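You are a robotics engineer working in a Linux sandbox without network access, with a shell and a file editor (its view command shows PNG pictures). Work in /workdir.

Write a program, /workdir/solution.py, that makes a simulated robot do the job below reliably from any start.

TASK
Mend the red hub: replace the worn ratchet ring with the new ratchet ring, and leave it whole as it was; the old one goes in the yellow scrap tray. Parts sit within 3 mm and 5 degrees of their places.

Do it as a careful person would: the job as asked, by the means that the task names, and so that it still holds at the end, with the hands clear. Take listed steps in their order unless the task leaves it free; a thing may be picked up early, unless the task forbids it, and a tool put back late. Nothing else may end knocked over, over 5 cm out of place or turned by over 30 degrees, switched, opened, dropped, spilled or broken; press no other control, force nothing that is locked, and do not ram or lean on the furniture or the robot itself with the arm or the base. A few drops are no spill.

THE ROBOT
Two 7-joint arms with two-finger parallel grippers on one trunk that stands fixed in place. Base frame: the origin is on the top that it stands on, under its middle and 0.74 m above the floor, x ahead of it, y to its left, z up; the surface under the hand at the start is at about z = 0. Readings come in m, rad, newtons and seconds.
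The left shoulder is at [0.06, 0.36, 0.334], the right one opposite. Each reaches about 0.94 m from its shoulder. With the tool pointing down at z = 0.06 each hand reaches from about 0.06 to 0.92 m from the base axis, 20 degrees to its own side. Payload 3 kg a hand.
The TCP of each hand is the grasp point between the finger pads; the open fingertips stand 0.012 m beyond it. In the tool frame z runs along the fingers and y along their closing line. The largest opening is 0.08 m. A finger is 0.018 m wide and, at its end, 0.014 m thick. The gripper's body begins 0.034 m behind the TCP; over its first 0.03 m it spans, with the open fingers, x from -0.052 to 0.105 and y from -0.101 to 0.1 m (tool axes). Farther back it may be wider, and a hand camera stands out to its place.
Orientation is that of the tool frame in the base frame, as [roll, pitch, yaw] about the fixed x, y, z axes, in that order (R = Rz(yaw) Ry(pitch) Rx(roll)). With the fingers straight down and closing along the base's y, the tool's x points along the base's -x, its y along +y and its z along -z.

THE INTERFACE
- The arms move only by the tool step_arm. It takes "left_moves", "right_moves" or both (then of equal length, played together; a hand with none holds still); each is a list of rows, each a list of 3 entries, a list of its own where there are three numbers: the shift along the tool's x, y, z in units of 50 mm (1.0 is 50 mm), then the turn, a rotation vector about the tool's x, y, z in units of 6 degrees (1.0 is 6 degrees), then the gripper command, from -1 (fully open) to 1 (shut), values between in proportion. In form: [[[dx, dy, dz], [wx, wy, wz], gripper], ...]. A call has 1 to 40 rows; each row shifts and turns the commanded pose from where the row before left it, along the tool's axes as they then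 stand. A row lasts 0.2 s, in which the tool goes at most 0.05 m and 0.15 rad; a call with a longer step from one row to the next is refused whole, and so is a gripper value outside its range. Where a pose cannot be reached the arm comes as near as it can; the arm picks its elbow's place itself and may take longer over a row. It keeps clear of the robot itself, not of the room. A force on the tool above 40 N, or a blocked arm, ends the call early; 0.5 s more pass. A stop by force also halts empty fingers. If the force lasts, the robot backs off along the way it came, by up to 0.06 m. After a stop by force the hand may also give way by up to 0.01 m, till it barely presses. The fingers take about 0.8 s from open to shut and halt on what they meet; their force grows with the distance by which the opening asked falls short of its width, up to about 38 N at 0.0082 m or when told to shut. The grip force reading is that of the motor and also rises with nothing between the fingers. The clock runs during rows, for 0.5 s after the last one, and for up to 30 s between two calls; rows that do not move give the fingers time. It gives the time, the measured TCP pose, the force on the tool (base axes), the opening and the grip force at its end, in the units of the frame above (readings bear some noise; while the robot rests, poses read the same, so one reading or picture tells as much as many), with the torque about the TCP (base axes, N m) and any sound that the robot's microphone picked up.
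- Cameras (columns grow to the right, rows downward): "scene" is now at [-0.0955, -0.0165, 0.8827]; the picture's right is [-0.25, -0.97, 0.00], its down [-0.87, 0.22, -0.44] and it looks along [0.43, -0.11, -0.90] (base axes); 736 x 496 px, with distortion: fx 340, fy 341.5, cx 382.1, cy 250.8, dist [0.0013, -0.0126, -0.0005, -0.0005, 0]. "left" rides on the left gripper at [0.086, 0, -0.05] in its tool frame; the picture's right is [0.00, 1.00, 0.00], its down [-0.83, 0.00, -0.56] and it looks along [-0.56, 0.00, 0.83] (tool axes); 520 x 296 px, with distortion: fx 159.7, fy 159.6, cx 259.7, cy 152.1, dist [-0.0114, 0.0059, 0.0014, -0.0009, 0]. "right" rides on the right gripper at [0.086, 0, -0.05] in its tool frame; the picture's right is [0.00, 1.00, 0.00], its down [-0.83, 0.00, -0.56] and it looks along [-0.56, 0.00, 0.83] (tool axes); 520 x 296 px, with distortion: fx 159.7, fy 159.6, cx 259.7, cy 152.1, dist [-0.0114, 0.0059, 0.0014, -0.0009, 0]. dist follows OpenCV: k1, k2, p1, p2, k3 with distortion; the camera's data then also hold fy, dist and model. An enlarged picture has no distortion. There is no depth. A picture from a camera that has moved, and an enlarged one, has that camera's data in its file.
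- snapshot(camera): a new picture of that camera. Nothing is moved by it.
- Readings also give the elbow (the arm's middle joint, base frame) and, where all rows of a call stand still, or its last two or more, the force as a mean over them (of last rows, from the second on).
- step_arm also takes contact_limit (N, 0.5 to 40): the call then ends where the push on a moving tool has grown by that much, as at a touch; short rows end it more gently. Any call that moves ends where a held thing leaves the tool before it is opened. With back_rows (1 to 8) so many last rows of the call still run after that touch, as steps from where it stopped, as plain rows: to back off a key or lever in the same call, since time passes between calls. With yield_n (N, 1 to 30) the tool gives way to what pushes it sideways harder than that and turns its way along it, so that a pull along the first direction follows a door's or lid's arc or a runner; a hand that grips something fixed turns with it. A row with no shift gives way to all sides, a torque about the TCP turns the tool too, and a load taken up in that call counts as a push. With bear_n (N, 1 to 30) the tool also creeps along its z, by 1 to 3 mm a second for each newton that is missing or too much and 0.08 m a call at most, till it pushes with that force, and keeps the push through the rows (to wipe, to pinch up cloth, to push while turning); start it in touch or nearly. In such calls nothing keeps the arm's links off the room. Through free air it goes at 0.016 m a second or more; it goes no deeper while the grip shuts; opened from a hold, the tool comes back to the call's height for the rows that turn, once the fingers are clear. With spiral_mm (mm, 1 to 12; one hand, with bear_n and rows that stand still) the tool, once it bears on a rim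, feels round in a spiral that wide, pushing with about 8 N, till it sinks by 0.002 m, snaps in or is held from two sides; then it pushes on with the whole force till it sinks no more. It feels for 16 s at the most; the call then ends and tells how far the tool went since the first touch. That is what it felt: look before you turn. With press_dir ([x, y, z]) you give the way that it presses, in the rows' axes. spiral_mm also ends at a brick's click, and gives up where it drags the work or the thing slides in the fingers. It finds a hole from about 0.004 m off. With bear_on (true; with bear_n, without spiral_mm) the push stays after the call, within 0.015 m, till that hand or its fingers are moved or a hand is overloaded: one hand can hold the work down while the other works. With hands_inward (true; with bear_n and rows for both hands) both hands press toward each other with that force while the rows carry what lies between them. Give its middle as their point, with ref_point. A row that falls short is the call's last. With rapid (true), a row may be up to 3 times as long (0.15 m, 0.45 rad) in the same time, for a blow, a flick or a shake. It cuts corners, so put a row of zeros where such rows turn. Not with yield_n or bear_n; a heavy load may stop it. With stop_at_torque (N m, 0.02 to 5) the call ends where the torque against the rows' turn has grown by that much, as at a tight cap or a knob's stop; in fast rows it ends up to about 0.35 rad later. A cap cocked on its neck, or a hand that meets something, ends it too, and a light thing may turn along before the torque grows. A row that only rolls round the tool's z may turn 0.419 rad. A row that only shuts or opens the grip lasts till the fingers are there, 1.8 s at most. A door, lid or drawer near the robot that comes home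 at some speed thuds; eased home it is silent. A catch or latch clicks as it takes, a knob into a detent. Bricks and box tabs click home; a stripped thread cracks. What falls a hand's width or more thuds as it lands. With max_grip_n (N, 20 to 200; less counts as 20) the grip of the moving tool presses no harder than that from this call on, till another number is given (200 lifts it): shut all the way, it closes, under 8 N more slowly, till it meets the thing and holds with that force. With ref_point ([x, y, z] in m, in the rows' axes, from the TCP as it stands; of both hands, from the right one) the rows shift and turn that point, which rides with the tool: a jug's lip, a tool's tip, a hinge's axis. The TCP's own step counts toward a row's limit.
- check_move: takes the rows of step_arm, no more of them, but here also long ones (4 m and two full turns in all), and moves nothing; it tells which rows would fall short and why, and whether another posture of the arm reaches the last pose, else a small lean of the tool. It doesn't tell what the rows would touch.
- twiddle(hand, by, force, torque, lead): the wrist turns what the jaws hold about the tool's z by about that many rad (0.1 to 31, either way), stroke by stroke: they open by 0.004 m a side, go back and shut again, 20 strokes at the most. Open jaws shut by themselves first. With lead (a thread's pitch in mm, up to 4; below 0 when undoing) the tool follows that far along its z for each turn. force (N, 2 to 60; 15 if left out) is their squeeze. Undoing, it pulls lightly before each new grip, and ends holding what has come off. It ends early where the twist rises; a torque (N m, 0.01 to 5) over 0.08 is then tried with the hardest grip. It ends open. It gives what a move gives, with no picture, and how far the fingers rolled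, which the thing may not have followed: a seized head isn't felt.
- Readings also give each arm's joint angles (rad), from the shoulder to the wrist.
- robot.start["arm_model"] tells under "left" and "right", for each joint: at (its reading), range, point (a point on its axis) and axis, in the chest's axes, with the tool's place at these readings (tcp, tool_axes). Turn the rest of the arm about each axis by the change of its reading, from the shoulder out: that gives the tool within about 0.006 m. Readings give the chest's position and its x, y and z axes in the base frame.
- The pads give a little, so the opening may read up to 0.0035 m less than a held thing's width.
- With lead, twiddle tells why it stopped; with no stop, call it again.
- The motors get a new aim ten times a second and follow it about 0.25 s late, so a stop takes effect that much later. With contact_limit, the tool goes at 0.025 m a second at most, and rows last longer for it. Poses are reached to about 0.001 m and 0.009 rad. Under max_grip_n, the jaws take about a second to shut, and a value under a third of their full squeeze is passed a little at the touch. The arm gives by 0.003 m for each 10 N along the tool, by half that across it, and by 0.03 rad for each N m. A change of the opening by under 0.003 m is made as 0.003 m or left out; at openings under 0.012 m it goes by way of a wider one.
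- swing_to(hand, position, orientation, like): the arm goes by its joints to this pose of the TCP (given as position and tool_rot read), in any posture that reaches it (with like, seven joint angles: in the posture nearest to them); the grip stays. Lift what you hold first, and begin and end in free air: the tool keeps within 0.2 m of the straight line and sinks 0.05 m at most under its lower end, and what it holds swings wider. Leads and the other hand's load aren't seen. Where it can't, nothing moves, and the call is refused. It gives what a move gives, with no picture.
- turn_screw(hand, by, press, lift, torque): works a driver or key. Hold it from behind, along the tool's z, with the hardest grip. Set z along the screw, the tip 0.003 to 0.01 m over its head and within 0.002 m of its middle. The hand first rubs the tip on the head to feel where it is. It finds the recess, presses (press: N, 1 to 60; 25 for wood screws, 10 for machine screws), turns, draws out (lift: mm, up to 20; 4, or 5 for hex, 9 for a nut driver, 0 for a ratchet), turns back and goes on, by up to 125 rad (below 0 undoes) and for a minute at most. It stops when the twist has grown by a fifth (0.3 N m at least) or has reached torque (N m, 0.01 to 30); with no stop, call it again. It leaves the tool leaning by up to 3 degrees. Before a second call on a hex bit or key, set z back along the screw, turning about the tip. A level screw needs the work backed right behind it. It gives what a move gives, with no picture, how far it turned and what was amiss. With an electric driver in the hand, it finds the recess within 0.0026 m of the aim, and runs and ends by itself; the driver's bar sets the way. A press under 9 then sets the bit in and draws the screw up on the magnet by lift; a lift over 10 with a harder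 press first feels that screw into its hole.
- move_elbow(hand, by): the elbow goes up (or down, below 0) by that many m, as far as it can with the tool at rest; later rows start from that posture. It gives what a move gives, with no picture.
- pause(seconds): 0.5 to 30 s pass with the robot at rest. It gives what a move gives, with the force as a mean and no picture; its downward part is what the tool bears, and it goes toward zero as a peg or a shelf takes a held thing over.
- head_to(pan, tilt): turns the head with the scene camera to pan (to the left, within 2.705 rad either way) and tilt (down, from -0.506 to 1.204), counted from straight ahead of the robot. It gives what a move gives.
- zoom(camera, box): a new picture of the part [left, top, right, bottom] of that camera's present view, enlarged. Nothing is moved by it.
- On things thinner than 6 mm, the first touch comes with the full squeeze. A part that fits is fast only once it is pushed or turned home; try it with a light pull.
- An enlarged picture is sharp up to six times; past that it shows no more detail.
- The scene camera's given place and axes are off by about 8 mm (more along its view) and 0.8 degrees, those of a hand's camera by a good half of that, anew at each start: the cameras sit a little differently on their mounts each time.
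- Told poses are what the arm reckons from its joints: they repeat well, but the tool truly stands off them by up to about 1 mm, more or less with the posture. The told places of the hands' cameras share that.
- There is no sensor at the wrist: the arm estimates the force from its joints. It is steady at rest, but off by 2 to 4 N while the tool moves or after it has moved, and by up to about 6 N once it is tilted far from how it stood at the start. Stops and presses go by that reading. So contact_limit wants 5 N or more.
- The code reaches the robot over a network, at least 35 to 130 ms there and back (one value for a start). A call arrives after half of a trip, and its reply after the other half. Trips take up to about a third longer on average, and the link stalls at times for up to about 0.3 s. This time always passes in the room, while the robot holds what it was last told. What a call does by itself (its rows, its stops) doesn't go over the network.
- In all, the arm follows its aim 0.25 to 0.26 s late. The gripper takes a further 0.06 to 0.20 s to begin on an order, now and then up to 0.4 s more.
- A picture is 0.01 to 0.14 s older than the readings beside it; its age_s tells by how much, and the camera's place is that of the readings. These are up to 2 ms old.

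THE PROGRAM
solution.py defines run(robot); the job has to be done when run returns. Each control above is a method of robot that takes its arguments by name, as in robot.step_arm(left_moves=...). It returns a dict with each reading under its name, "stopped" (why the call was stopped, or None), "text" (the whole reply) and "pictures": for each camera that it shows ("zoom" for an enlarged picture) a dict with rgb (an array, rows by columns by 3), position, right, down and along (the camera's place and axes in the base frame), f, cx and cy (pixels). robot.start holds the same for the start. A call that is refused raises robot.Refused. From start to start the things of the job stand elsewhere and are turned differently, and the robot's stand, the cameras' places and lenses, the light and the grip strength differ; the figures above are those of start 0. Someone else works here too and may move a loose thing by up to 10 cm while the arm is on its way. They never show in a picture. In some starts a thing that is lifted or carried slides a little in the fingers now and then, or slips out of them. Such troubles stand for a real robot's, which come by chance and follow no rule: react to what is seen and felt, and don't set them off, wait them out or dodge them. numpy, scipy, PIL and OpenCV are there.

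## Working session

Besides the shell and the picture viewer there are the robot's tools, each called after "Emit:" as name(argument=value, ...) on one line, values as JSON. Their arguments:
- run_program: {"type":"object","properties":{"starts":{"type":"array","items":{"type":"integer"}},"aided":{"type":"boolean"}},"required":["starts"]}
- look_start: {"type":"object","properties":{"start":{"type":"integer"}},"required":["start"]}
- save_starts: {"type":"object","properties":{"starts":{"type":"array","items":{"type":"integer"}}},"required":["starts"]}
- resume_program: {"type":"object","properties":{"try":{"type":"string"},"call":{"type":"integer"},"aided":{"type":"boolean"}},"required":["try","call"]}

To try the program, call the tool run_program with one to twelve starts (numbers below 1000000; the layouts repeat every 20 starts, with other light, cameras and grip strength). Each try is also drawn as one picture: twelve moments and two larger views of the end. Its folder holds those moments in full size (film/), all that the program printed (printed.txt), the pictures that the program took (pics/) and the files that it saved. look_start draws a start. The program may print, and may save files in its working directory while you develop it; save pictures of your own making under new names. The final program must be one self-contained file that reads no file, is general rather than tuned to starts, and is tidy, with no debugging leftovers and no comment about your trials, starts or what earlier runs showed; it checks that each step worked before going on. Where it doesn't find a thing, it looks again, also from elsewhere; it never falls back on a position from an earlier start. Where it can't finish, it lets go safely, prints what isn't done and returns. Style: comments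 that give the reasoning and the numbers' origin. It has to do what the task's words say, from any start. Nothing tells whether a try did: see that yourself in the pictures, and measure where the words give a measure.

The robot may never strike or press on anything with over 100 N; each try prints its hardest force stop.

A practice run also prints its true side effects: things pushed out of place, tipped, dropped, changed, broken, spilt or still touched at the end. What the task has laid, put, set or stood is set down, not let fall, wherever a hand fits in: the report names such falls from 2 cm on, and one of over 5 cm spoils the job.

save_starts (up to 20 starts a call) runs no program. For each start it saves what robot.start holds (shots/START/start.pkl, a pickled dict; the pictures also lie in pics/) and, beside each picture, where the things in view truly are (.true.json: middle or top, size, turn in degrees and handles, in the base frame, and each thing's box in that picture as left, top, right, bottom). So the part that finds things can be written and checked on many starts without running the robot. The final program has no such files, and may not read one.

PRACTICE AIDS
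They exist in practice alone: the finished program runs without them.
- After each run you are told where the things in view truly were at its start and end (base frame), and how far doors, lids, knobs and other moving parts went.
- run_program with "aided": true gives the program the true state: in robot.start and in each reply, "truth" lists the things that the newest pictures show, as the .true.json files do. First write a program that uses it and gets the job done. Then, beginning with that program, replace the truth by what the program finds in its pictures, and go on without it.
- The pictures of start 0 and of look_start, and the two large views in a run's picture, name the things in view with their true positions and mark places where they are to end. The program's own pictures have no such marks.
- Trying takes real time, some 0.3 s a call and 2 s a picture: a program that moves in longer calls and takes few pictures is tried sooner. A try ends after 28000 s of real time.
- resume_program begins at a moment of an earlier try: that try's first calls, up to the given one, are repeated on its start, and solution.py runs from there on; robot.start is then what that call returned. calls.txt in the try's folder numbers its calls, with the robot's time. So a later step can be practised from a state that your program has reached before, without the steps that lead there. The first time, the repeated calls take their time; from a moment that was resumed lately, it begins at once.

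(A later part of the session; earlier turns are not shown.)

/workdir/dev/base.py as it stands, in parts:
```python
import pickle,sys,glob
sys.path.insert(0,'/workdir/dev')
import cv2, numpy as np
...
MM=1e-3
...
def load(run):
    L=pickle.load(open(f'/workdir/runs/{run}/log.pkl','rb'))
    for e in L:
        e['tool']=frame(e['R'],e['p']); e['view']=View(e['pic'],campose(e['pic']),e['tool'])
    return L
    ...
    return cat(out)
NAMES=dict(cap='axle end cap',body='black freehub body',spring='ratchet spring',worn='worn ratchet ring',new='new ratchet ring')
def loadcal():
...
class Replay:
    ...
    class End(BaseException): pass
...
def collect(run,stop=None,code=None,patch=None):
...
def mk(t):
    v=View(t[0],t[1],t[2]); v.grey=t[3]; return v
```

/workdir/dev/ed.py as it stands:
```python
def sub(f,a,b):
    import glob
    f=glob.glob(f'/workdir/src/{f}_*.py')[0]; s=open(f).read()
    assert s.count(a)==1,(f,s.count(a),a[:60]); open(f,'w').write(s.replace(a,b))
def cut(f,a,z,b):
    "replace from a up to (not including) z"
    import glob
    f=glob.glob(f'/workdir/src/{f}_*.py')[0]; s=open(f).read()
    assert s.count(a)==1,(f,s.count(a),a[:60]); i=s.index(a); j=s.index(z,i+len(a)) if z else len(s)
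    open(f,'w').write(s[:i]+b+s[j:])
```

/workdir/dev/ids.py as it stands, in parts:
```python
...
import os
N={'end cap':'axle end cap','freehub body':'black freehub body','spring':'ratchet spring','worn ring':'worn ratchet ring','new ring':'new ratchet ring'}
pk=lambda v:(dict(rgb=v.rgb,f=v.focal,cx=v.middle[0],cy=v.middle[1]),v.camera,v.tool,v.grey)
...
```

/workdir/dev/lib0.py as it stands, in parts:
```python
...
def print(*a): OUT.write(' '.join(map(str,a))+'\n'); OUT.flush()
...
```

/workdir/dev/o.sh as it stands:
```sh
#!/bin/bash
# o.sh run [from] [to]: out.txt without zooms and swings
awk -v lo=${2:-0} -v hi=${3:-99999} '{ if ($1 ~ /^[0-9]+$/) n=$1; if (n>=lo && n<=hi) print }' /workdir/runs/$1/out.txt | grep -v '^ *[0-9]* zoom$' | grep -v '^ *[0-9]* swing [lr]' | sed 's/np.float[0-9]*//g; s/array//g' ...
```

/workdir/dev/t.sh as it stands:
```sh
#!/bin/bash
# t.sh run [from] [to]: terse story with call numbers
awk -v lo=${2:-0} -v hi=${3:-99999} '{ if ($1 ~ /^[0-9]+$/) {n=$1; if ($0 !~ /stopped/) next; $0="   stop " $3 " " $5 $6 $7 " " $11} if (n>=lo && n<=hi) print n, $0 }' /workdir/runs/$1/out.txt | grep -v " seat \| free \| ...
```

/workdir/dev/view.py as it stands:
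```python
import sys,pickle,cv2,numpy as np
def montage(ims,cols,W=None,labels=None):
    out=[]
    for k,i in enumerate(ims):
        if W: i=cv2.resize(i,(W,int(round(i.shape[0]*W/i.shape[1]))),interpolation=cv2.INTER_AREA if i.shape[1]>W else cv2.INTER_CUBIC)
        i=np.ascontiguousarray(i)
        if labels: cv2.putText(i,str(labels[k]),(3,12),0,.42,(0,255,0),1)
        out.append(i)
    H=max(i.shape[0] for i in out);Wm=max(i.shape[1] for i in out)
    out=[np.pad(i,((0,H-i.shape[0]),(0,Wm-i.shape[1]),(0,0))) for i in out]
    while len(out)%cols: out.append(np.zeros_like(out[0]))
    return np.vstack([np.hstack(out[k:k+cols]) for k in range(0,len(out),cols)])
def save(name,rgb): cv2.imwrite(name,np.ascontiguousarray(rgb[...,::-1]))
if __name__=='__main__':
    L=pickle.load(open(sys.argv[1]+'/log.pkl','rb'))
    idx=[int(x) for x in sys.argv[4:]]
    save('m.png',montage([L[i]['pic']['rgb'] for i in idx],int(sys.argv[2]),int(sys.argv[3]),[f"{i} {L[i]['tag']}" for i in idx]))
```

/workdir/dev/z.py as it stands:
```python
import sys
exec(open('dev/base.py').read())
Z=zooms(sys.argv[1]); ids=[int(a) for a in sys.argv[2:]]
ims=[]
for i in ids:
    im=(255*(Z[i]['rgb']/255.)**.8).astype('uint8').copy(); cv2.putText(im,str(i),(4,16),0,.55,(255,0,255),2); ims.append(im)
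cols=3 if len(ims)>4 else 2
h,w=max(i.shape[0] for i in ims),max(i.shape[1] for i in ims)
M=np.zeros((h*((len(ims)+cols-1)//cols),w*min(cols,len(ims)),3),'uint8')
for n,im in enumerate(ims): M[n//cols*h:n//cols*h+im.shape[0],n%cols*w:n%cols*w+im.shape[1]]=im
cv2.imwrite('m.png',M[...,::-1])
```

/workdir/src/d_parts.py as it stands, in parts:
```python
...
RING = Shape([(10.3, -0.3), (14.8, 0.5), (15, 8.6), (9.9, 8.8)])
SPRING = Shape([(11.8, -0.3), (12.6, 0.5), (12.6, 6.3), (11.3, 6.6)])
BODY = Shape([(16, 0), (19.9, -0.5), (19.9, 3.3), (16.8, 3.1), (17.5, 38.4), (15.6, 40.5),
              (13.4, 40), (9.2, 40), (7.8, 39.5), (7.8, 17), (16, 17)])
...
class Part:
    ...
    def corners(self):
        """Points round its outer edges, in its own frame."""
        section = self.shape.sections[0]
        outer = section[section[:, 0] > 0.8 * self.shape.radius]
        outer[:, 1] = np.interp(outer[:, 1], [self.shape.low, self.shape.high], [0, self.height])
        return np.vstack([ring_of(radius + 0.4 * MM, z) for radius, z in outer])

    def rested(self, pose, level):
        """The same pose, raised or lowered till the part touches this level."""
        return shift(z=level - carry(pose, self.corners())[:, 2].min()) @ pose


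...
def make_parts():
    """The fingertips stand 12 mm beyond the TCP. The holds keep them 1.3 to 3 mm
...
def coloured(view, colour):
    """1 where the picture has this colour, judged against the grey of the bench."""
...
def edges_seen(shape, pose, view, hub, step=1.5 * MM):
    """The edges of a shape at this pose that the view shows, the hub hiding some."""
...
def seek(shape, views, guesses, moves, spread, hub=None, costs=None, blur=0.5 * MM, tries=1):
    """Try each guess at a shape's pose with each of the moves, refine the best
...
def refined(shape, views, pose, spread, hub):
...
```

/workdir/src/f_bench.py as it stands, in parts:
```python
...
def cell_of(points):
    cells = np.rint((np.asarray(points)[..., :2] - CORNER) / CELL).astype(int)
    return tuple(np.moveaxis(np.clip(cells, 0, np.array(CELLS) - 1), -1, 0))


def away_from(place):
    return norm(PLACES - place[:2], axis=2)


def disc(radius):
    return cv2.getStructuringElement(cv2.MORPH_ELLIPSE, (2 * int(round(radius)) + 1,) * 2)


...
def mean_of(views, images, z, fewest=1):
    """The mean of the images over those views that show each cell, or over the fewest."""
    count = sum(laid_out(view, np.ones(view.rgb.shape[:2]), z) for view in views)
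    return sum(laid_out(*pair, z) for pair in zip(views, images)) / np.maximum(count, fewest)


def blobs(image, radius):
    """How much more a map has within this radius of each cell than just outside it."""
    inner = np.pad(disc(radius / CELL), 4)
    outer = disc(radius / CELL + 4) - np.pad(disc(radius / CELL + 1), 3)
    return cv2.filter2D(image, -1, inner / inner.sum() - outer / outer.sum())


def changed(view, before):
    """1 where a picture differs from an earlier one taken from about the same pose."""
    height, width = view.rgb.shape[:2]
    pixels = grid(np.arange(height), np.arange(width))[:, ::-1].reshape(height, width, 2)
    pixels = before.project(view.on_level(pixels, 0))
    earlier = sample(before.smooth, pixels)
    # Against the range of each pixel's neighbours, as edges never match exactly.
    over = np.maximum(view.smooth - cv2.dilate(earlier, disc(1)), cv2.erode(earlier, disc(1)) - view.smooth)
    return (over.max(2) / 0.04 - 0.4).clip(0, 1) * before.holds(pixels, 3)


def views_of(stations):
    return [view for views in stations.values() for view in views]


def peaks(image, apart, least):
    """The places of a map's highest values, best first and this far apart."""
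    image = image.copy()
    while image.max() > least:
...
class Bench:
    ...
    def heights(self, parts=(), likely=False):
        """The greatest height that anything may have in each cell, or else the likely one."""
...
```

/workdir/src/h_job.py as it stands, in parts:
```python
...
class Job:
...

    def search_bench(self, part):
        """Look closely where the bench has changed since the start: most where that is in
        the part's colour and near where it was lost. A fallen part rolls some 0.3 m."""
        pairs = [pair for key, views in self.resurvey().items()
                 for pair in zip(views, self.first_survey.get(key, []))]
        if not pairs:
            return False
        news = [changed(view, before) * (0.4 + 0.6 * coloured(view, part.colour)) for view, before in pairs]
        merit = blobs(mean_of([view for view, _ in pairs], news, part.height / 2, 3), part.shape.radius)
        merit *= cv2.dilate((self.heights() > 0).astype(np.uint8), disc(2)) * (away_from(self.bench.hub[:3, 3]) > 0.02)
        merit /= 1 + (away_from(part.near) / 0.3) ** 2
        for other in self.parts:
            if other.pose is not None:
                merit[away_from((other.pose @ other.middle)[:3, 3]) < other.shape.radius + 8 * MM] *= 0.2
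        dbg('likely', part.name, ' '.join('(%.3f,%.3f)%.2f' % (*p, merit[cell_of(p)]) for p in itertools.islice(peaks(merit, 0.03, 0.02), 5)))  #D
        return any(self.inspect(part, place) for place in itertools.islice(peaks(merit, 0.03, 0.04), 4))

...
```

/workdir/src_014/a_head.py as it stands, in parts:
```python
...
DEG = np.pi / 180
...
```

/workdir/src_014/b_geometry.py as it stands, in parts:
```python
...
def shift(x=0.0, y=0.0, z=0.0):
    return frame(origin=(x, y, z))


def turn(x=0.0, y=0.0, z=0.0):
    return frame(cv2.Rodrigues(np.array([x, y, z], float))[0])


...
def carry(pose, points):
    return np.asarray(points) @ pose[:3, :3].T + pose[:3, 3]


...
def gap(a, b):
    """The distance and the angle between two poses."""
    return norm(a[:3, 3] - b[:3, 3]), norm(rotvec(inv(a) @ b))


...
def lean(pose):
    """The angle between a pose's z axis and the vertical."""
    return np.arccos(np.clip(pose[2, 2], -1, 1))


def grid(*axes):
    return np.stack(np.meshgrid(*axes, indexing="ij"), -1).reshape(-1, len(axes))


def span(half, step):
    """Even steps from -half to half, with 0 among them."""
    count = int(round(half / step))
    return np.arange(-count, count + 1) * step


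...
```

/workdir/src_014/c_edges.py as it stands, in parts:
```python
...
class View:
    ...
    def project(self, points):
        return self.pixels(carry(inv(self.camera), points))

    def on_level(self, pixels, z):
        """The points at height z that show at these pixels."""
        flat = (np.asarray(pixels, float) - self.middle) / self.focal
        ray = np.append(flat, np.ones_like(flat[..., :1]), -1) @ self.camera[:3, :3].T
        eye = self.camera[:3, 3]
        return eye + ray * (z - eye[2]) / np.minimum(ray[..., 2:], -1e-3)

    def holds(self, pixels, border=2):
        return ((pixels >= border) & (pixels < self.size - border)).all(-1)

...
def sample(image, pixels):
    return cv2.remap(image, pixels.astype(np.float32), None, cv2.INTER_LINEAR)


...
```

```bash
cd /workdir && cat > dev/idb.py <<'E'
import sys,time; sys.path.insert(0,'/workdir/dev')
from base import *
dbg=lambda *a:None
for f in sorted(glob.glob('/workdir/src/[a-g]_*.py')): exec(open(f).read())
P={p.name:p for p in make_parts()}
def data(pat='017*'):
    for f in sorted(glob.glob(f'/workdir/runs/{pat}/ids.pkl')):
        for d in pickle.load(open(f,'rb')):
            t=d['true']; d['there']=bool(t and norm(np.array(t['centre'][:2])-d['place'])<.022); yield d
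def overlay(part,pose,views,size=130):
    out=[]
    for v in views:
        pts=carry(pose,edges_seen(part.shape,pose,v,None)[0]); c=v.project((pose@part.middle)[:3,3]).round()
        im=cv2.getRectSubPix(v.rgb,(size,size),tuple(map(float,c))); im=cv2.resize((255*(im/255.)**.8).astype('uint8'),None,fx=2,fy=2,interpolation=cv2.INTER_CUBIC)
        for u,w in ((v.project(pts)-c+(size-1)/2+.5)*2-.5):
            if 0<=u<2*size-1 and 0<=w<2*size-1: im[int(w):int(w)+2,int(u):int(u)+2]=(255,0,0)
        out.append(im)
    return out
def sheet(ims,n=6):
    while len(ims)%n: ims.append(ims[0]*0)
    cv2.imwrite('/workdir/m.png',np.vstack([np.hstack(ims[i:i+n]) for i in range(0,len(ims),n)])[...,::-1])
E
cat > /tmp/a.py <<'E'
exec(open('/workdir/dev/idb.py').read())
ims=[]
for d in data():
    if (d['run'][-3:],d['i']) in (('102',165),('104',153),('106',153),('104',831)):
        part=P[d['name']]; views=list(map(mk,d['views'])); c=np.array(d['true']['centre'])
        poses=[shift(*c)@turn(z=b)@turn(y=np.pi/2)@inv(part.middle) for b in np.arange(0,360,5)*DEG]
        mv=grid(span(2*MM,.5*MM),span(2*MM,.5*MM),span(1*MM,.5*MM))
        pose,ag=seek(part.shape,views,poses,mv,[MM]*3+[3*DEG],blur=.4*MM,tries=4)
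        one=[refined(part.shape,[v],pose,[MM]*3+[2*DEG],None)[1] for v in views]
        print(d['run'],ag,one,((pose@part.middle)[:3,3]-c)*1000,lean(pose)/DEG,np.degrees(np.arctan2(pose[1,2],pose[0,2])))
        ims+=overlay(part,pose,views)
sheet(ims,4)
E
python3 /tmp/a.py
```

```text
017_start102 0.6187972023102153 [np.float64(0.6055323878891832), np.float64(0.6457400112073163)] [ 0.49 -0.34 -0.08] 90.22859836072588 -145.12181869382093
017_start104 0.5714341847505515 [np.float64(0.6185416986368021), np.float64(0.5591734223771687)] [ 0.03  0.4  -0.42] 90.69057056731498 88.48359618505145
017_start104 0.6081030260790452 [np.float64(0.5484361898618787), np.float64(0.6588258817728426)] [0.1  0.94 0.17] 89.91817726343723 94.52663705807068
017_start106 0.5135926633764117 [np.float64(0.505623530413532), np.float64(0.552345739172234)] [1.07 0.62 0.19] 88.61405345509262 69.88744333034698
```

```bash
cd /workdir && cat > dev/srch.py <<'E'
# collect the surveys of each search
import sys; sys.path.insert(0,'/workdir/dev')
from base import *
N={'end cap':'axle end cap','freehub body':'black freehub body','spring':'ratchet spring','worn ring':'worn ratchet ring','new ring':'new ratchet ring'}
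pk=lambda st:{k:[(dict(rgb=v.rgb,f=v.focal,cx=v.middle[0],cy=v.middle[1]),v.camera,v.tool,v.grey) for v in vs] for k,vs in st.items()}
for run in sys.argv[1:]:
    D=[]; first={}
    def patch(g,job,r):
        old=g['Job'].resurvey
        def rs(s):
            st=old(s); f=sys._getframe(1)
            if 'part' in f.f_locals and f.f_code.co_name=='search_bench':
                part=f.f_locals['part']; t=None
                for n,kk,o in r.log[max(0,r.i-25):r.i+20]:
                    if isinstance(o,dict) and t is None: t=next((t for t in o.get('truth') or [] if t['name']==N[part.name]),None)
                first.update(pk(s.first_survey))
                D.append(dict(run=run,i=r.i,name=part.name,st=pk(st),true=t,near=part.near,h=s.heights(),hl=s.heights(likely=True),hub=s.bench.hub,known=[(p.name,p.pose) for p in s.parts if p.pose is not None]))
                if len(D)>=6: raise r.End('enough')
            return st
        g['Job'].resurvey=rs
    collect(run,patch=patch)
    pickle.dump((first,D),open(f'/workdir/runs/{run}/srch.pkl','wb'))
E
(python3 dev/srch.py 017_start100 017_start102 017_start104 017_start106 & python3 dev/srch.py 017_start101 017_start103 017_start105 017_start107; wait) >/dev/null 2>&1; cat > /tmp/a.py <<'E'
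exec(open('/workdir/dev/idb.py').read())
first,D=pickle.load(open('/workdir/runs/017_start102/srch.pkl','rb'))
d=D[4]; ims=[]
for k in list(d['st'])[1:4]:
  for t in (0,2):
    a,b=mk(d['st'][k][t]),mk(first[k][t]); print(gap(a.tool,b.tool))
    c=changed(a,b); im=a.rgb.copy(); im[c>.3]=(255,0,255); ims.append(im)
sheet(ims,3)
E
python3 /tmp/a.py
```

```text
(np.float64(0.0012328828005937812), np.float64(0.003338589669727051))
(np.float64(0.0012328828005937812), np.float64(0.003338589669727051))
(np.float64(0.0002449489742783418), np.float64(0.0022360679029641084))
(np.float64(0.0002449489742783418), np.float64(0.0022360679029641084))
(np.float64(0.00037416573867739744), np.float64(0.001414213532910287))
(np.float64(0.00037416573867739744), np.float64(0.001414213532910287))
```

View /workdir/m.png

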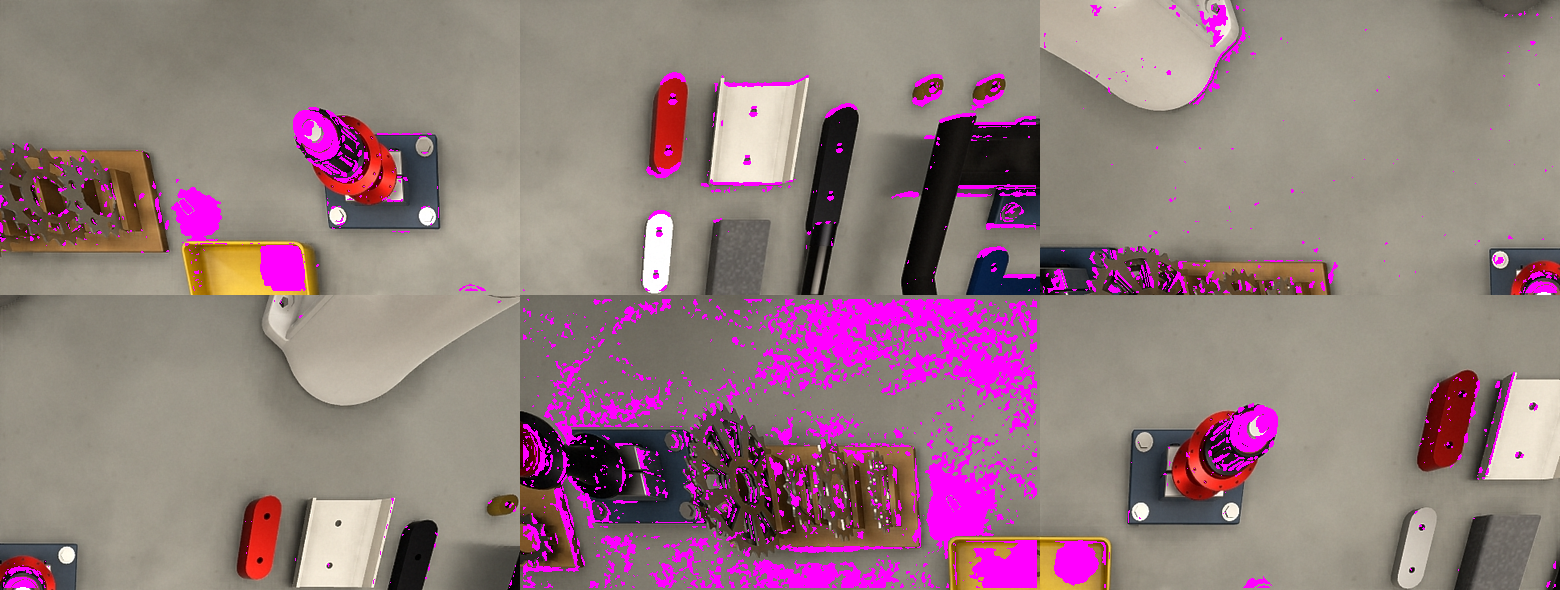

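```bash
cd /workdir && python3 - <<'E'
exec(open('dev/ed.py').read())
cut('f','def changed(view, before)','def views_of','''def changed(view, before):
    """1 where a picture differs from an earlier one taken from about the same pose."""
    height, width = view.rgb.shape[:2]
    pixels = grid(np.arange(height), np.arange(width))[:, ::-1].reshape(height, width, 2)
    pixels = before.project(view.on_level(pixels, 0))
    # Pictures lag the readings, which shifts them by a few pixels; the exposure varies too.
    window = cv2.createHanningWindow((width, height), cv2.CV_32F)
    lag = cv2.phaseCorrelate(view.slope.copy(), sample(before.slope, pixels), window)[0]
    pixels += np.clip(lag, -5, 5)
    earlier = sample(before.smooth, pixels)
    earlier *= np.median((view.smooth + 0.01) / (earlier + 0.01), axis=(0, 1))
    # Against the range of each pixel's neighbours, as edges never match exactly.
    high, low = cv2.dilate(earlier, disc(1)), cv2.erode(earlier, disc(1))
    over = np.maximum(view.smooth - high, low - view.smooth) - 0.5 * (high - low)
    return (over.max(2) / 0.04 - 0.5).clip(0, 1) * before.holds(pixels, 3)


''')
E
cat > /tmp/b.py <<'E'
exec(open('/workdir/dev/idb.py').read())
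for f in sorted(glob.glob('/workdir/runs/017*/srch.pkl')):
  first,D=pickle.load(open(f,'rb')); first={k:list(map(mk,v)) for k,v in first.items()}
  for d in D:
    part=P[d['name']]; pairs=[(mk(a),b) for k,vs in d['st'].items() for a,b in zip(vs,first.get(k,[]))]
    news=[changed(v,b)*(0.4+0.6*coloured(v,part.colour)) for v,b in pairs]
    merit=blobs(mean_of([v for v,_ in pairs],news,part.height/2,3),part.shape.radius)
    merit*=cv2.dilate((d['h']>0).astype(np.uint8),disc(2))*(away_from(d['hub'][:3,3])>.02)
    merit/=1+(away_from(d['near'])/.3)**2
    for n,p in d['known']: merit[away_from((p@P[n].middle)[:3,3])<P[n].shape.radius+8*MM]*=.2
    pk=list(itertools.islice(peaks(merit,.03,.0),4)); t=d['true'] and np.array(d['true']['centre'][:2])
    print(d['run'][-3:],d['i'],d['name'][-6:],len(pairs),' '.join('%s(%.2f,%.2f)%.2f'%('*%.0f'%(norm(p-t)*1000) if t is not None and norm(p-t)<.025 else '',*p,merit[cell_of(p)]) for p in pk), t if t is not None and norm(pk[0]-t)>.025 else '')
E
python3 /tmp/b.py
```

```text
100 158 b body 16 *1(0.43,0.07)0.34 (0.44,0.04)0.13 (0.40,0.16)0.12 (0.38,0.17)0.11 
100 219 spring 16 (0.27,-0.02)0.78 (0.45,0.06)0.39 (0.42,0.05)0.31 (0.46,0.20)0.31 
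100 281 n ring 16 *2(0.40,-0.30)0.41 (0.44,0.05)0.08 (0.46,0.20)0.06 (0.28,-0.21)0.06 
100 331 w ring 16 *1(0.23,-0.14)0.53 (0.42,-0.31)0.10 (0.38,-0.29)0.09 (0.44,0.05)0.09 
100 514 b body 16 *3(0.36,-0.03)0.50 (0.37,-0.06)0.19 (0.41,0.15)0.15 (0.38,0.17)0.15 
100 575 b body 16 *2(0.37,-0.02)0.50 (0.41,0.15)0.16 (0.38,0.17)0.15 (0.39,-0.04)0.15 
101 132 nd cap 16 *4(0.21,-0.01)0.57 (0.50,0.04)0.11 (0.50,-0.27)0.10 (0.47,-0.20)0.10 
101 321 spring 16 *6(0.30,-0.12)0.54 (0.32,-0.10)0.35 (0.28,-0.06)0.28 (0.22,-0.02)0.20 
101 425 spring 12 *9(0.29,-0.12)0.55 *23(0.32,-0.10)0.33 (0.28,-0.06)0.31 (0.22,-0.02)0.16 
101 500 spring 12 *6(0.30,-0.12)0.41 (0.32,-0.10)0.24 (0.28,-0.06)0.21 (0.60,-0.10)0.17 
101 565 spring 12 *6(0.30,-0.12)0.40 (0.32,-0.10)0.24 (0.29,-0.06)0.24 (0.22,-0.02)0.12 
101 631 spring 12 *6(0.30,-0.12)0.42 (0.32,-0.10)0.25 (0.28,-0.06)0.23 (0.60,-0.10)0.16 
102 152 nd cap 20 *6(0.34,-0.16)0.57 (0.54,0.07)0.10 (0.61,-0.06)0.09 (0.72,0.07)0.09 
102 272 spring 20 *3(0.28,-0.05)0.66 (0.34,-0.17)0.64 (0.32,0.16)0.25 (0.29,0.14)0.18 
102 349 n ring 20 *1(0.40,-0.08)0.42 (0.34,-0.17)0.31 (0.32,0.16)0.07 (0.62,-0.20)0.06 
102 541 nd cap 20 *4(0.34,-0.17)0.46 (0.61,-0.10)0.13 (0.61,-0.14)0.12 (0.78,0.04)0.12 
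102 601 nd cap 20 *4(0.34,-0.17)0.46 (0.39,-0.06)0.08 (0.53,-0.04)0.05 (0.26,-0.04)0.04 
102 688 nd cap 20 *6(0.34,-0.16)0.41 (0.72,0.03)0.18 (0.72,0.07)0.18 (0.77,0.02)0.17 
103 131 nd cap 16 *2(0.33,-0.14)0.71 (0.33,0.03)0.12 (0.49,0.04)0.11 (0.26,0.05)0.10 
103 236 spring 16 *4(0.38,-0.10)0.66 (0.44,-0.15)0.39 (0.42,-0.11)0.33 (0.41,-0.17)0.31 
103 320 w ring 16 *2(0.17,-0.06)0.62 (0.44,-0.15)0.11 (0.44,-0.33)0.08 (0.42,-0.11)0.07 
103 386 w ring 16 *1(0.17,-0.12)0.68 (0.44,-0.15)0.12 (0.44,-0.33)0.09 (0.42,-0.11)0.06 
104 136 nd cap 16 *5(0.26,-0.06)0.68 (0.47,0.01)0.11 (0.21,-0.14)0.11 (0.51,-0.04)0.10 
104 243 spring 16 *4(0.20,-0.08)0.77 (0.26,-0.06)0.62 (0.39,-0.14)0.32 (0.36,-0.10)0.24 
104 298 n ring 12 (0.28,-0.08)0.55 (0.39,-0.14)0.19 (0.25,-0.06)0.19 (0.32,-0.25)0.08 [ 0.3  -0.13]
104 468 b body 12 *1(0.19,-0.07)0.43 (0.10,-0.07)0.15 (0.37,-0.33)0.11 (0.22,-0.09)0.11 
104 802 nd cap 12 *8(0.10,-0.07)0.27 (0.46,0.04)0.25 (0.60,-0.04)0.14 (0.46,0.08)0.14 
104 865 nd cap 16 *6(0.10,-0.08)0.63 (0.21,-0.14)0.09 (0.46,0.01)0.08 (0.21,-0.28)0.07 
105 143 nd cap 20 *3(0.28,-0.06)0.64 (0.65,-0.08)0.10 (0.58,-0.20)0.10 (0.61,-0.08)0.09 
105 202 b body 20 *7(0.41,0.38)0.36 (0.39,0.36)0.31 (0.31,0.41)0.08 (0.29,0.46)0.08 
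105 269 spring 20 *0(0.44,0.15)0.63 (0.39,0.35)0.35 (0.43,0.38)0.29 (0.29,0.47)0.27 
105 334 n ring 20 *2(0.34,-0.07)0.42 (0.38,0.36)0.09 (0.29,-0.08)0.07 (0.43,0.39)0.07 
105 408 w ring 20 *2(0.16,0.06)0.61 (0.34,-0.07)0.11 (0.38,0.36)0.07 (0.29,-0.08)0.06 
106 142 nd cap 16 *0(0.44,-0.17)0.59 (0.40,0.18)0.10 (0.25,-0.16)0.09 (0.24,0.00)0.09 
106 216 b body 16 *2(0.36,-0.13)0.36 (0.44,-0.17)0.22 (0.39,-0.14)0.11 (0.28,-0.18)0.08 
106 273 spring 16 (0.44,-0.17)0.62 *5(0.38,-0.21)0.62 (0.39,-0.14)0.48 (0.37,-0.16)0.32 [ 0.37 -0.21]
107 149 nd cap 20 (0.53,0.10)0.10 (0.35,-0.19)0.09 (0.06,-0.02)0.09 (0.53,0.06)0.09 [-0.74 -2.45]
107 233 nd cap 20 (0.37,-0.05)0.06 (0.25,0.09)0.05 (0.34,0.08)0.05 (0.29,0.01)0.05 [-0.74 -2.45]
107 307 b body 20 *5(0.04,-0.06)0.26 (0.06,-0.05)0.17 (0.40,-0.20)0.08 (0.28,-0.01)0.06 
107 407 b body 20 *5(0.04,-0.06)0.25 (0.06,-0.05)0.18 (0.28,-0.01)0.07 (0.28,0.06)0.04 
107 514 b body 20 *5(0.04,-0.06)0.25 (0.06,-0.05)0.16 (0.28,-0.01)0.07 (0.34,-0.01)0.04 
107 611 b body 20 *5(0.04,-0.06)0.25 (0.06,-0.05)0.17 (0.28,-0.01)0.06 (0.34,-0.01)0.04 
```

```bash
cd /workdir && cat > /tmp/c.py <<'E'
exec(open('/workdir/dev/idb.py').read())
def poses_of(part,place,tips):
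    out=[]
    for tip in tips:
        if part.shape in (RING,SPRING) and tip>90: continue
        n=max(1,int(round(36*np.sin(tip*DEG)*(1 if abs(tip-90)<6 else .5))))
        for b in np.linspace(0,2*np.pi,n,endpoint=False): out.append(part.rested(shift(*place)@turn(z=b)@turn(y=tip*DEG)@inv(part.middle),0))
    return out
k=int(sys.argv[1]); seen=set(); R=[]
for n,d in enumerate(data()):
    key=(d['run'],d['name'],tuple((d['place']/.02).round()))
    if key in seen: continue
    seen.add(key)
    if len(seen)%2!=k: continue
    part=P[d['name']]; views=list(map(mk,d['views'])); t0=time.time(); res=[]
    st=span(13*MM,1.3*MM)
    for tips,zs,sp,tr in (((0,180),np.arange(11)*2*MM,[MM,MM,.7*MM,.5*DEG],2),((94 if part.shape is BODY else 90,),[0,4*MM,8*MM],[MM,MM,MM,3*DEG],4),((15,30,45,60,75,110,135,160),[0,4*MM],[MM,MM,MM,4*DEG],6)):
        pose,ag=seek(part.shape,views,poses_of(part,d['place'],tips),grid(st,st,zs),sp,blur=.6*MM,tries=tr)
        good=d['there'] and norm((pose@part.middle)[:3,3]-d['true']['centre'])<.0035 and (abs(lean(pose)/DEG-d['true']['tilt'])<10 or part.shape in(RING,SPRING) and abs(180-lean(pose)/DEG-d['true']['tilt'])<10)
        res.append('%s%.2f/%3.0f/z%2.0f'%('*' if good else ' ',ag,lean(pose)/DEG,(carry(pose,part.corners())[:,2].min()*1000)))
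    print('T' if d['there'] else 'f',d['run'][-3:],'%4d'%d['i'],d['name'][-6:],len(views),*res,d['true']['tilt'] if d['there'] else d['place'],'%.0fs'%(time.time()-t0),flush=True)
E
export OMP_NUM_THREADS=1; (python3 /tmp/c.py 0 > /tmp/c0 & python3 /tmp/c.py 1 > /tmp/c1; wait); sort /tmp/c0 /tmp/c1
```

```text
T 100   80 w ring 2 *0.81/  0/z 0  0.37/ 90/z 4 *0.70/ 10/z-0 0 2s
T 100  173 b body 2  0.29/  1/z10 *0.66/ 94/z-1  0.33/134/z 0 94 6s
T 100  294 n ring 2 *0.78/  0/z 5  0.26/ 90/z 4 *0.76/  2/z 4 0 2s
T 100  342 w ring 2 *0.79/  0/z 1  0.33/ 87/z 1 *0.78/  5/z 0 0 2s
T 100  528 b body 2  0.20/  0/z 0 *0.71/ 95/z-1  0.27/ 76/z 0 94 6s
T 100  589 b body 2  0.19/  0/z-0 *0.70/ 95/z-1  0.28/110/z 0 94 6s
T 101   80 w ring 2 *0.79/  0/z 0  0.26/ 88/z-1 *0.73/  7/z-0 0 2s
T 101  150 nd cap 2 *0.73/180/z-0  0.33/ 89/z 4  0.50/ 13/z-0 180 3s
T 101  335 spring 2  0.38/  0/z 0  0.41/ 90/z 4 *0.40/ 14/z-0 12 2s
T 102   91 w ring 2 *0.77/  0/z 1  0.30/ 90/z-0 *0.73/  5/z 0 0 2s
T 102  165 nd cap 2  0.24/  0/z 4 *0.61/ 90/z-1  0.33/157/z-1 90 3s
T 102  294 spring 2 *0.75/  0/z-0  0.40/ 91/z 8  0.71/ 13/z-1 180 2s
T 102  361 n ring 2 *0.73/  0/z 5  0.27/ 93/z 8 *0.71/  4/z 4 0 2s
T 103   82 w ring 2 *0.79/  0/z 0  0.32/ 90/z-0 *0.78/  4/z-0 0 2s
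T 103  141 nd cap 2 *0.76/  0/z-0  0.25/ 89/z-0  0.61/ 16/z-2 0 2s
T 103  248 spring 2 *0.66/  0/z-1  0.30/ 91/z 4  0.55/ 18/z-1 180 2s
T 103  339 w ring 2 *0.80/  0/z 1  0.32/ 91/z-1  0.55/ 10/z 2 0 2s
T 103  406 w ring 2 *0.80/  0/z 0  0.32/ 92/z-1  0.53/ 18/z-1 0 2s
T 103  614 n ring 1 *0.69/  0/z 2  0.36/ 90/z-0 *0.68/  5/z 3 0 1s
T 104   84 w ring 2 *0.81/  0/z 0  0.38/ 91/z 2 *0.74/  7/z-1 0 2s
T 104  153 nd cap 2  0.30/  0/z-0  0.38/ 91/z 4  0.34/ 76/z-1 90 2s
T 104  258 spring 2 *0.77/  0/z 0  0.38/ 91/z 4  0.67/ 13/z-1 180 2s
T 104  482 b body 2  0.24/180/z-1 *0.67/ 95/z-1  0.37/111/z 0 94 6s
T 104  831 nd cap 2  0.37/  0/z 8  0.51/ 91/z-0  0.44/108/z-0 90 2s
T 105   88 w ring 2 *0.75/  0/z 0  0.26/ 93/z 8  0.50/ 12/z 1 0 2s
T 105  154 nd cap 2 *0.70/180/z-1  0.27/ 89/z 8  0.48/ 15/z-0 180 2s
T 105  214 b body 2  0.17/  0/z10 *0.62/ 94/z-1  0.23/ 76/z 1 94 6s
T 105  281 spring 2  0.47/  0/z 6  0.36/ 91/z 0  0.56/ 31/z 1 52 2s
T 105  347 n ring 2 *0.63/  0/z 3  0.31/ 92/z 6 *0.56/  8/z 1 180 2s
T 105  420 w ring 2 *0.76/  0/z 0  0.27/ 90/z 3 *0.75/  5/z-1 0 2s
T 106   88 w ring 2 *0.78/  0/z 1  0.33/ 89/z 0  0.56/ 12/z-0 0 2s
T 106  153 nd cap 2  0.25/  0/z-0 *0.51/ 89/z-1  0.32/ 18/z-1 90 2s
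T 106  226 b body 2 *0.77/  0/z 0  0.30/ 95/z 0  0.44/ 16/z-1 0 5s
T 106  287 spring 2 *0.76/  0/z 0  0.34/ 89/z 8  0.70/ 12/z-0 180 2s
T 107   87 w ring 2 *0.79/  0/z 1  0.33/ 89/z-0 *0.78/  7/z 1 0 2s
T 107  334 b body 2  0.17/  0/z 6 *0.45/ 94/z-0  0.35/111/z 4 94 5s
f 100  232 spring 2  0.71/  0/z-0  0.40/ 93/z-0  0.61/ 16/z-1 [ 0.27 -0.02] 2s
f 101  449 spring 2  0.21/  0/z19  0.36/ 89/z 1  0.34/ 77/z 0 [ 0.28 -0.06] 2s
f 101  458 spring 2  0.16/  0/z 2  0.32/ 90/z 9  0.35/ 73/z 4 [ 0.5  -0.16] 2s
f 101  517 spring 1  0.21/  0/z 2  0.42/ 90/z 4  0.31/ 30/z-0 [ 0.54 -0.08] 1s
f 101  525 spring 2  0.14/  0/z-0  0.31/ 90/z 9  0.33/ 73/z 0 [ 0.5  -0.25] 2s
f 101  528 spring 1  0.33/  0/z 2  0.49/ 88/z 8  0.79/ 71/z 4 [ 0.63 -0.09] 1s
f 101  589 spring 2  0.21/  0/z20  0.41/ 86/z 4  0.26/ 77/z-1 [ 0.5  -0.14] 2s
f 101  649 spring 1  0.22/  0/z14  0.41/ 90/z 8  0.83/ 70/z 4 [ 0.6 -0.1] 1s
f 102  177 nd cap 2  0.11/  0/z14  0.30/ 89/z 8  0.24/ 74/z 0 [ 0.39 -0.03] 2s
f 102  185 nd cap 2  0.15/180/z 0  0.42/ 87/z 4  0.47/ 76/z 0 [ 0.54 -0.05] 2s
f 102  285 spring 2  0.37/  0/z 0  0.30/ 90/z 0  0.40/ 31/z-1 [ 0.34 -0.17] 2s
f 102  560 nd cap 1  0.13/  0/z 6  0.21/ 92/z 8  0.34/110/z 4 [ 0.61 -0.13] 1s
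f 102  624 nd cap 2  0.17/180/z-0  0.22/ 89/z-0  0.22/111/z-0 [0.58 0.03] 3s
f 102  638 nd cap 2  0.14/  0/z 6  0.48/ 87/z 5  0.40/107/z 6 [0.54 0.03] 3s
f 102  708 nd cap 1  0.02/180/z18  0.04/ 90/z 4  0.06/110/z 4 [ 0.61 -0.06] 1s
f 102  825 nd cap 2  0.12/180/z 6  0.19/ 90/z 0  0.20/ 74/z 0 [0.58 0.03] 3s
f 102  832 nd cap 2  0.14/180/z 4  0.41/ 87/z 5  0.43/ 77/z 4 [ 0.54 -0.05] 3s
f 104  165 nd cap 2  0.09/180/z16  0.18/ 93/z-0  0.34/ 71/z-0 [0.46 0.01] 2s
f 104  314 n ring 2  0.73/  0/z-1  0.31/ 92/z 8  0.35/ 12/z 1 [ 0.28 -0.08] 1s
f 104  815 nd cap 2  0.18/  0/z 4  0.29/ 87/z-1  0.33/ 66/z 5 [0.46 0.04] 2s
f 104  819 nd cap 1  0.19/  0/z-0  0.48/ 91/z 0  0.48/106/z-0 [ 0.59 -0.04] 1s
f 104  893 nd cap 2  0.21/  0/z20  0.33/ 90/z 4  0.32/ 50/z-0 [ 0.21 -0.14] 2s
f 104  902 nd cap 2  0.07/  0/z 0  0.13/ 88/z 4  0.23/111/z-0 [ 0.21 -0.28] 3s
f 104  916 nd cap 2  0.11/  0/z20  0.51/ 92/z 0  0.43/111/z-1 [0.45 0.07] 2s
f 104 1013 nd cap 2  0.20/  0/z 8  0.40/ 93/z 3  0.40/109/z 0 [ 0.45 -0.06] 3s
f 104 1017 nd cap 1  0.33/  0/z-0  0.37/ 88/z-0  0.54/ 71/z 4 [ 0.59 -0.1 ] 1s
f 104 1080 nd cap 2  0.22/  0/z20  0.28/ 90/z-0  0.19/ 29/z 0 [0.44 0.2 ] 2s
f 104 1089 nd cap 2  0.17/  0/z16  0.44/ 87/z 7  0.45/111/z 4 [ 0.45 -0.09] 2s
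f 104 1153 nd cap 2  0.13/  0/z-0  0.42/ 91/z 5  0.33/ 71/z 4 [ 0.51 -0.04] 2s
f 106  163 nd cap 2  0.18/  0/z12  0.24/ 92/z 3  0.32/ 50/z 4 [ 0.25 -0.16] 2s
f 107  160 nd cap 2  0.14/  0/z20  0.27/ 83/z 6  0.34/ 64/z 4 [ 0.35 -0.19] 2s
f 107  170 nd cap 2  0.20/  0/z20  0.33/ 94/z 7  0.26/109/z 4 [0.53 0.1 ] 2s
f 107  187 nd cap 2  0.14/180/z-0  0.22/ 91/z 4  0.26/ 60/z 4 [ 0.06 -0.02] 2s
f 107  197 nd cap 2  0.17/180/z-0  0.22/ 92/z-0  0.24/ 74/z-0 [0.57 0.02] 2s
f 107  247 nd cap 2  0.44/  0/z 0  0.36/ 89/z 3  0.43/ 12/z 1 [0.34 0.08] 2s
f 107  345 b body 2  0.15/  0/z 8  0.31/ 93/z-1  0.28/ 75/z 0 [ 0.06 -0.04] 6s
f 107  357 b body 2  0.06/  0/z 8  0.19/ 95/z-1  0.25/109/z-1 [ 0.4 -0.2] 6s
f 107  368 b body 2  0.12/  0/z 8  0.31/ 96/z 9  0.31/ 76/z-0 [ 0.06 -0.08] 6s
f 107  457 b body 2  0.20/  0/z 8  0.31/ 95/z 4  0.34/ 63/z 3 [ 0.28 -0.  ] 6s
f 107  557 b body 2  0.13/  1/z17  0.28/ 96/z 8  0.21/111/z 4 [ 0.06 -0.05] 5s
f 107  661 b body 1  0.27/  0/z12  0.29/ 95/z 0  0.31/ 74/z-0 [0.3  0.01] 3s
f 107  767 b body 2  0.11/  0/z20  0.22/ 95/z-0  0.31/ 60/z 0 [ 0.4  -0.12] 5s
```

```bash
cd /workdir && W=150 dev/o.sh 017_start106 300 311; dev/t.sh 017_start104 482 642 | grep -v "stop [lr]" | cut -c1-100; W=130 dev/o.sh 017_start100 400 420
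```

```text
  300 step_ l 432.9 [0.3089, -0.2146, 0.1499] [0.2, -0.5, -2.7] 0.0287 [1.16, 0.46, 0.0] 
  301 step_ l 435.9 [0.3089, -0.2139, 0.208] [0.0, -1.8, -2.3] 0.0287 [1.16, 0.37, 0.01] 
   down worn ring left [ 0.4158 -0.3358  0.02  ] [0. 0.]
  302 step_ l 438.6 [0.3089, -0.214, 0.2284] [1.2, -1.2, -1.9] 0.0287 [1.15, 0.34, 0.01] 
## DROP worn ring [ 0.4154 -0.3354  0.2279]
  306 step_ l 444.5 [0.4159, -0.3356, 0.2273] [0.2, -0.1, -1.2] 0.0346 [1.09, 0.91, 0.02]  heard: thud
  307 step_ l 445.7 [0.416, -0.3356, 0.2275] [-0.1, -0.2, -1.2] 0 [1.09, 0.91, 0.02] 
## the part slipped out of the fingers
  309 step_ l 450.6 [0.416, -0.3356, 0.2275] [-0.1, -0.3, -1.2] 0.0414 [1.09, 0.91, 0.02] 
  310 step_ l 452.5 [0.4159, -0.3355, 0.2724] [0.2, -0.9, -1.9] 0.0414 [1.09, 0.91, 0.02] 
## looking for the worn ring
## Not done: the arm cannot get over the bench.
  311 step_ l 473 [0.4162, -0.3353, 0.318] [0.2, -1.3, -2.1] 0.0414 [1.09, 0.97, 0.02] 
## cpu 76.63 calls 312
482 ## RIGHT identify body [0.7 -1. 0.3] lean 90 true [0.193, -0.073, 0.019] 94
482 grip body left [0.196 -0.078 0.022] [0. 0.]
497 down body left [0.380 -0.157 0.023] [0. 0.]
519 grip body left [0.380 -0.149 0.022] [0. 0.]
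537 down body left [0.381 -0.157 0.022] [0. 0.]
556 grip body left [0.381 -0.151 0.022 ] [0. 0.]
574 down body left [0.381 -0.157 0.022] [0. 0.]
594 grip body left [0.380 -0.157 0.022] [0. 0.]
612 down body left [0.290 -0.091 0.022 ] [0. 0.]
628 grip body left [0.292 -0.090 0.021] [9. 61.340]
642 down body left [0.308 -0.111 0.032] [61.340 0. ]
   seat spring [-1.5937  0.0194  0.2129]
   shows spring 0.8388 0.7898 [ 0.3088 -0.1645  0.1291] 0.3578
   grip freehub body left [0.4223 0.0744 0.0232] [0. 0.]
  405 step_ l 546.4 [0.4222, 0.0743, 0.1972] [-0.9, -3.7, -1.7] 0.0375 [0.63, -0.04, 0.04] 
  407 step_ l 547.7 [0.4221, 0.0743, 0.1972] [-0.7, -3.8, -1.9] 0.0654 [0.63, -0.04, 0.04] 
  408 step_ l 556.4 [0.4223, 0.0738, 0.1166] [1.7, -1.9, -0.1] 0.0654 [0.62, 0.16, 0.04] 
  409 step_ l 561 [0.4225, 0.0739, 0.0792] [-0.3, -1.3, -0.7] 0.0654 [0.63, 0.27, 0.04] 
  410 step_ l 562.4 [0.4227, 0.0748, 0.0717] [-0.2, -2.1, -2.4] 0.0654 [0.62, 0.29, 0.04] 
  411 step_ l 563.4 [0.422, 0.0736, 0.0686] [0.1, -2.6, -0.8] 0.0654 [0.64, 0.3, 0.03] 
   shows freehub body 0.5448 0.6852 [0.4401 0.0602 0.0203] 89.84
## WRONG check freehub body [-2.9  1.5  1.4] lean 90 true [0.429, 0.073, 0.019] 94
  413 step_ l 567.6 [0.4223, 0.0745, 0.0349] [-0.3, -2.0, -0.6] 0.0654 [0.64, 0.4, 0.03] 
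  414 step_ l 569.1 [0.4219, 0.0755, 0.0275] [0.1, -2.2, -1.3] 0.0654 [0.62, 0.42, 0.04] 
  415 step_ l 570.3 [0.4222, 0.0742, 0.0224] [0.7, -2.5, -0.5] 0.0654 [0.64, 0.44, 0.02] 
  416 step_ l 572 [0.4223, 0.0742, 0.0227] [0.1, -2.0, -1.9] 0.0537 [0.64, 0.44, 0.02] 
  417 step_ l 574.3 [0.4215, 0.0741, 0.0365] [-0.3, -2.3, -3.3] 0.0537 [0.64, 0.39, 0.02] 
  418 step_ l 575.5 [0.4218, 0.0742, 0.0489] [0.1, -2.1, -4.3] 0.0537 [0.64, 0.35, 0.03] 
   down freehub body left [ 0.3447 -0.0419  0.0227] [0. 0.]
  419 step_ l 578.1 [0.4215, 0.0742, 0.2074] [-0.5, -2.9, -2.9] 0.0537 [0.61, -0.06, 0.06] 
```

```bash
cd /workdir && python3 dev/z.py 017_start100 167 173 412 469; python3 - <<'E'
import pickle
L=pickle.load(open('/workdir/runs/017_start100/log.pkl','rb')); last={}
for i,(n,k,o) in enumerate(L):
    if isinstance(o,dict):
        for t in o.get('truth') or []:
            if 'riser' in t['name'] or 'pad' in t['name'] or 'computer' in t['name']:
                v=(t['centre'],t['yaw'])
                if last.get(t['name'])!=v: print(i,t['name'],v); last[t['name']]=v
E
```

```text
0 bike computer ([0.49, 0.09, 0.009], -90.0)
1 short silver riser ([0.38, 0.09, 0.005], -90.0)
1 grey arm pad ([0.39, 0.177, 0.011], -90.0)
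3 tall red riser ([0.26, 0.09, 0.01], -90.0)
123 short silver riser ([0.389, 0.158, 0.005], -120.0)
123 grey arm pad ([0.41, 0.204, 0.011], -115.0)
```

```bash
cd /workdir && for s in 100 103 105 107; do grep -v zoom runs/017_start$s/out.txt | grep -B3 "left the tool" | cut -c1-130 | sed 's/stopped.*/SLIP/'; echo; done; dev/t.sh 017_start107 233 370 | cut -c1-120; python3 dev/z.py 017_start107 $(awk '$2=="zoom" && $1>307 && $1<=345 {print $1}' runs/017_start107/out.txt | tail -4)
```

```text
  545 step_ l 747.1 [0.355, -0.0272, 0.0368] [-1.1, -2.1, -2.2] 0.0336 [0.92, 0.43, 0.02] 
  546 step_ l 748.4 [0.355, -0.0277, 0.0495] [-0.7, -2.3, -3.4] 0.0336 [0.94, 0.39, 0.01] 
   down freehub body left [ 0.2084 -0.0866  0.0317] [63.6024  0.    ]
  547 step_ l 750.5 [0.355, -0.0278, 0.1554] [-0.2, -0.7, -0.9] 0 [0.98, 0.09, -0.05] SLIP

  151 step_ l 189.3 [0.3091, -0.2148, 0.1441] [-0.6, 1.3, 0.4] 0.047 [1.15, 0.47, 0.01] 
  152 step_ l 190.8 [0.3088, -0.215, 0.1443] [-0.7, 0.9, 1.3] 0.0346 [1.15, 0.47, 0.01] 
  153 step_ l 192.9 [0.3087, -0.2147, 0.1577] [-1.0, 0.5, -1.2] 0.0346 [1.15, 0.45, 0.01] 
  154 step_ l 194.7 [0.3087, -0.2148, 0.1886] [0.1, 0.6, 0.4] 0 [1.15, 0.4, 0.01] SLIP

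  167 step_ r 181.1 [0.259, 0.0844, 0.2145] [-0.1, 0.6, 0.0] 0.035 [1.11, -0.0, 0.04] 
   down freehub body right [0.3641 0.232  0.0235] [0. 0.]
  168 step_ r 182.7 [0.2591, 0.0843, 0.236] [-0.6, 1.8, -1.9] 0.035 [1.1, -0.04, 0.04] 
  169 swing r 184.2 [0.312, 0.1629, 0.2423] [-1.2, 1.2, 0.0] 0 [1.08, 0.2, 0.04] SLIP

  1646 step_ r 2016 [0.2667, -0.0894, 0.0126] [0.6, -0.2, 1.3] 0.0248 [0.89, 0.33, 0.01] 
  1647 step_ r 2018 [0.2669, -0.0899, 0.027] [1.4, 0.4, -0.3] 0.0248 [0.87, 0.27, 0.02] 
  1648 step_ r 2019 [0.2667, -0.0898, 0.0388] [0.2, -0.2, 1.0] 0.0248 [0.86, 0.22, 0.04] 
  1649 step_ r 2020 [0.2665, -0.0905, 0.0975] [0.3, 0.8, -0.1] 0 [0.8, -0.04, 0.12] SLIP

233 likely cap (0.340,0.076)0.07 (0.596,0.088)0.07 (0.376,0.100)0.07 (0.364,-0.040)0.07 (0.624,0.124)0.07
247 ## WRONG identify cap [1083.8 2531. 737.2] lean 0 true [-0.74, -2.447, -0.729] 90
249 grip body right [0.309 0.035 0.144] [0. 0.]
258 down body right [0.267 -0.088 0.024] [0. 0.]
260 ## DROP body [0.290 -0.028 0.239]
307 likely body (0.036,-0.064)0.26 (0.060,-0.044)0.15 (0.400,-0.200)0.08 (0.064,-0.076)0.07 (0.552,0.024)0.06
334 ## MISSED identify body ([0.039, -0.06, 0.019], 94)
345 ## MISSED identify body ([0.039, -0.06, 0.019], 94)
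357 ## MISSED identify body ([0.039, -0.06, 0.019], 94)
368 ## MISSED identify body ([0.039, -0.06, 0.019], 94)
368 ## the body was not found
```

```bash
cd /workdir && W=110 dev/o.sh 017_start105 445 604 | grep "stopped\|grip \|check" | cut -c1-100; python3 dev/z.py 017_start105 281 459 475 214
```

```text
   grip spring right [0.4314 0.1509 0.017 ] [27.     14.7651]
## WRONG check spring [ 4.  -0.  -1.6] lean 45 true [0.44, 0.152, 0.012] 52
  461 step_ r 531.2 [0.4362, 0.1516, 0.0342] [-2.1, 0.6, 2.1] 0.0376 [1.09, 0.7, -0.16] stopped in r
   grip spring right [0.4312 0.1509 0.0175] [21.     20.7651]
## WRONG check spring [ 2.6 -0.6 -1.6] lean 45 true [0.44, 0.152, 0.012] 52
  477 step_ r 570.8 [0.4339, 0.1517, 0.0486] [-1.1, 0.5, 1.0] 0.0376 [1.05, 0.65, -0.12] stopped in 
   grip spring right [0.4317 0.1509 0.0174] [24.     17.7651]
  493 step_ r 611.7 [0.4346, 0.1514, 0.0409] [-1.2, 1.4, 2.5] 0.0376 [1.07, 0.68, -0.13] stopped in 
   grip spring right [0.431  0.1509 0.0156] [39.     -5.7651]
  510 step_ r 654.6 [0.4307, 0.1518, 0.0188] [-2.3, 1.0, 4.0] 0.0376 [1.09, 0.74, -0.11] stopped in 
   grip spring right [0.431  0.1509 0.0182] [15.     26.7651]
  526 step_ r 700.3 [0.4325, 0.1523, 0.0448] [-0.3, 1.2, 2.2] 0.0376 [1.04, 0.66, -0.1] stopped in r
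   grip spring right [0.4316 0.1509 0.018 ] [18.     23.7651]
  542 step_ r 740.8 [0.4341, 0.1518, 0.048] [-0.9, 0.2, 2.6] 0.0376 [1.05, 0.66, -0.11] stopped in r
   grip spring right [0.4314 0.1509 0.0187] [12.     29.7651]
  558 step_ r 782.2 [0.4354, 0.152, 0.0338] [-2.2, -0.9, 1.9] 0.0376 [0.99, 0.69, -0.05] stopped in 
   grip spring left [0.4336 0.151  0.0178] [48.      3.2349]
  603 step_ l 855.7 [0.4339, 0.1518, 0.0218] [-0.1, -2.1, -1.1] 0.038 [0.33, 0.42, 0.26] stopped in 
## Not done: the spring lies where no hand can grip it.
```

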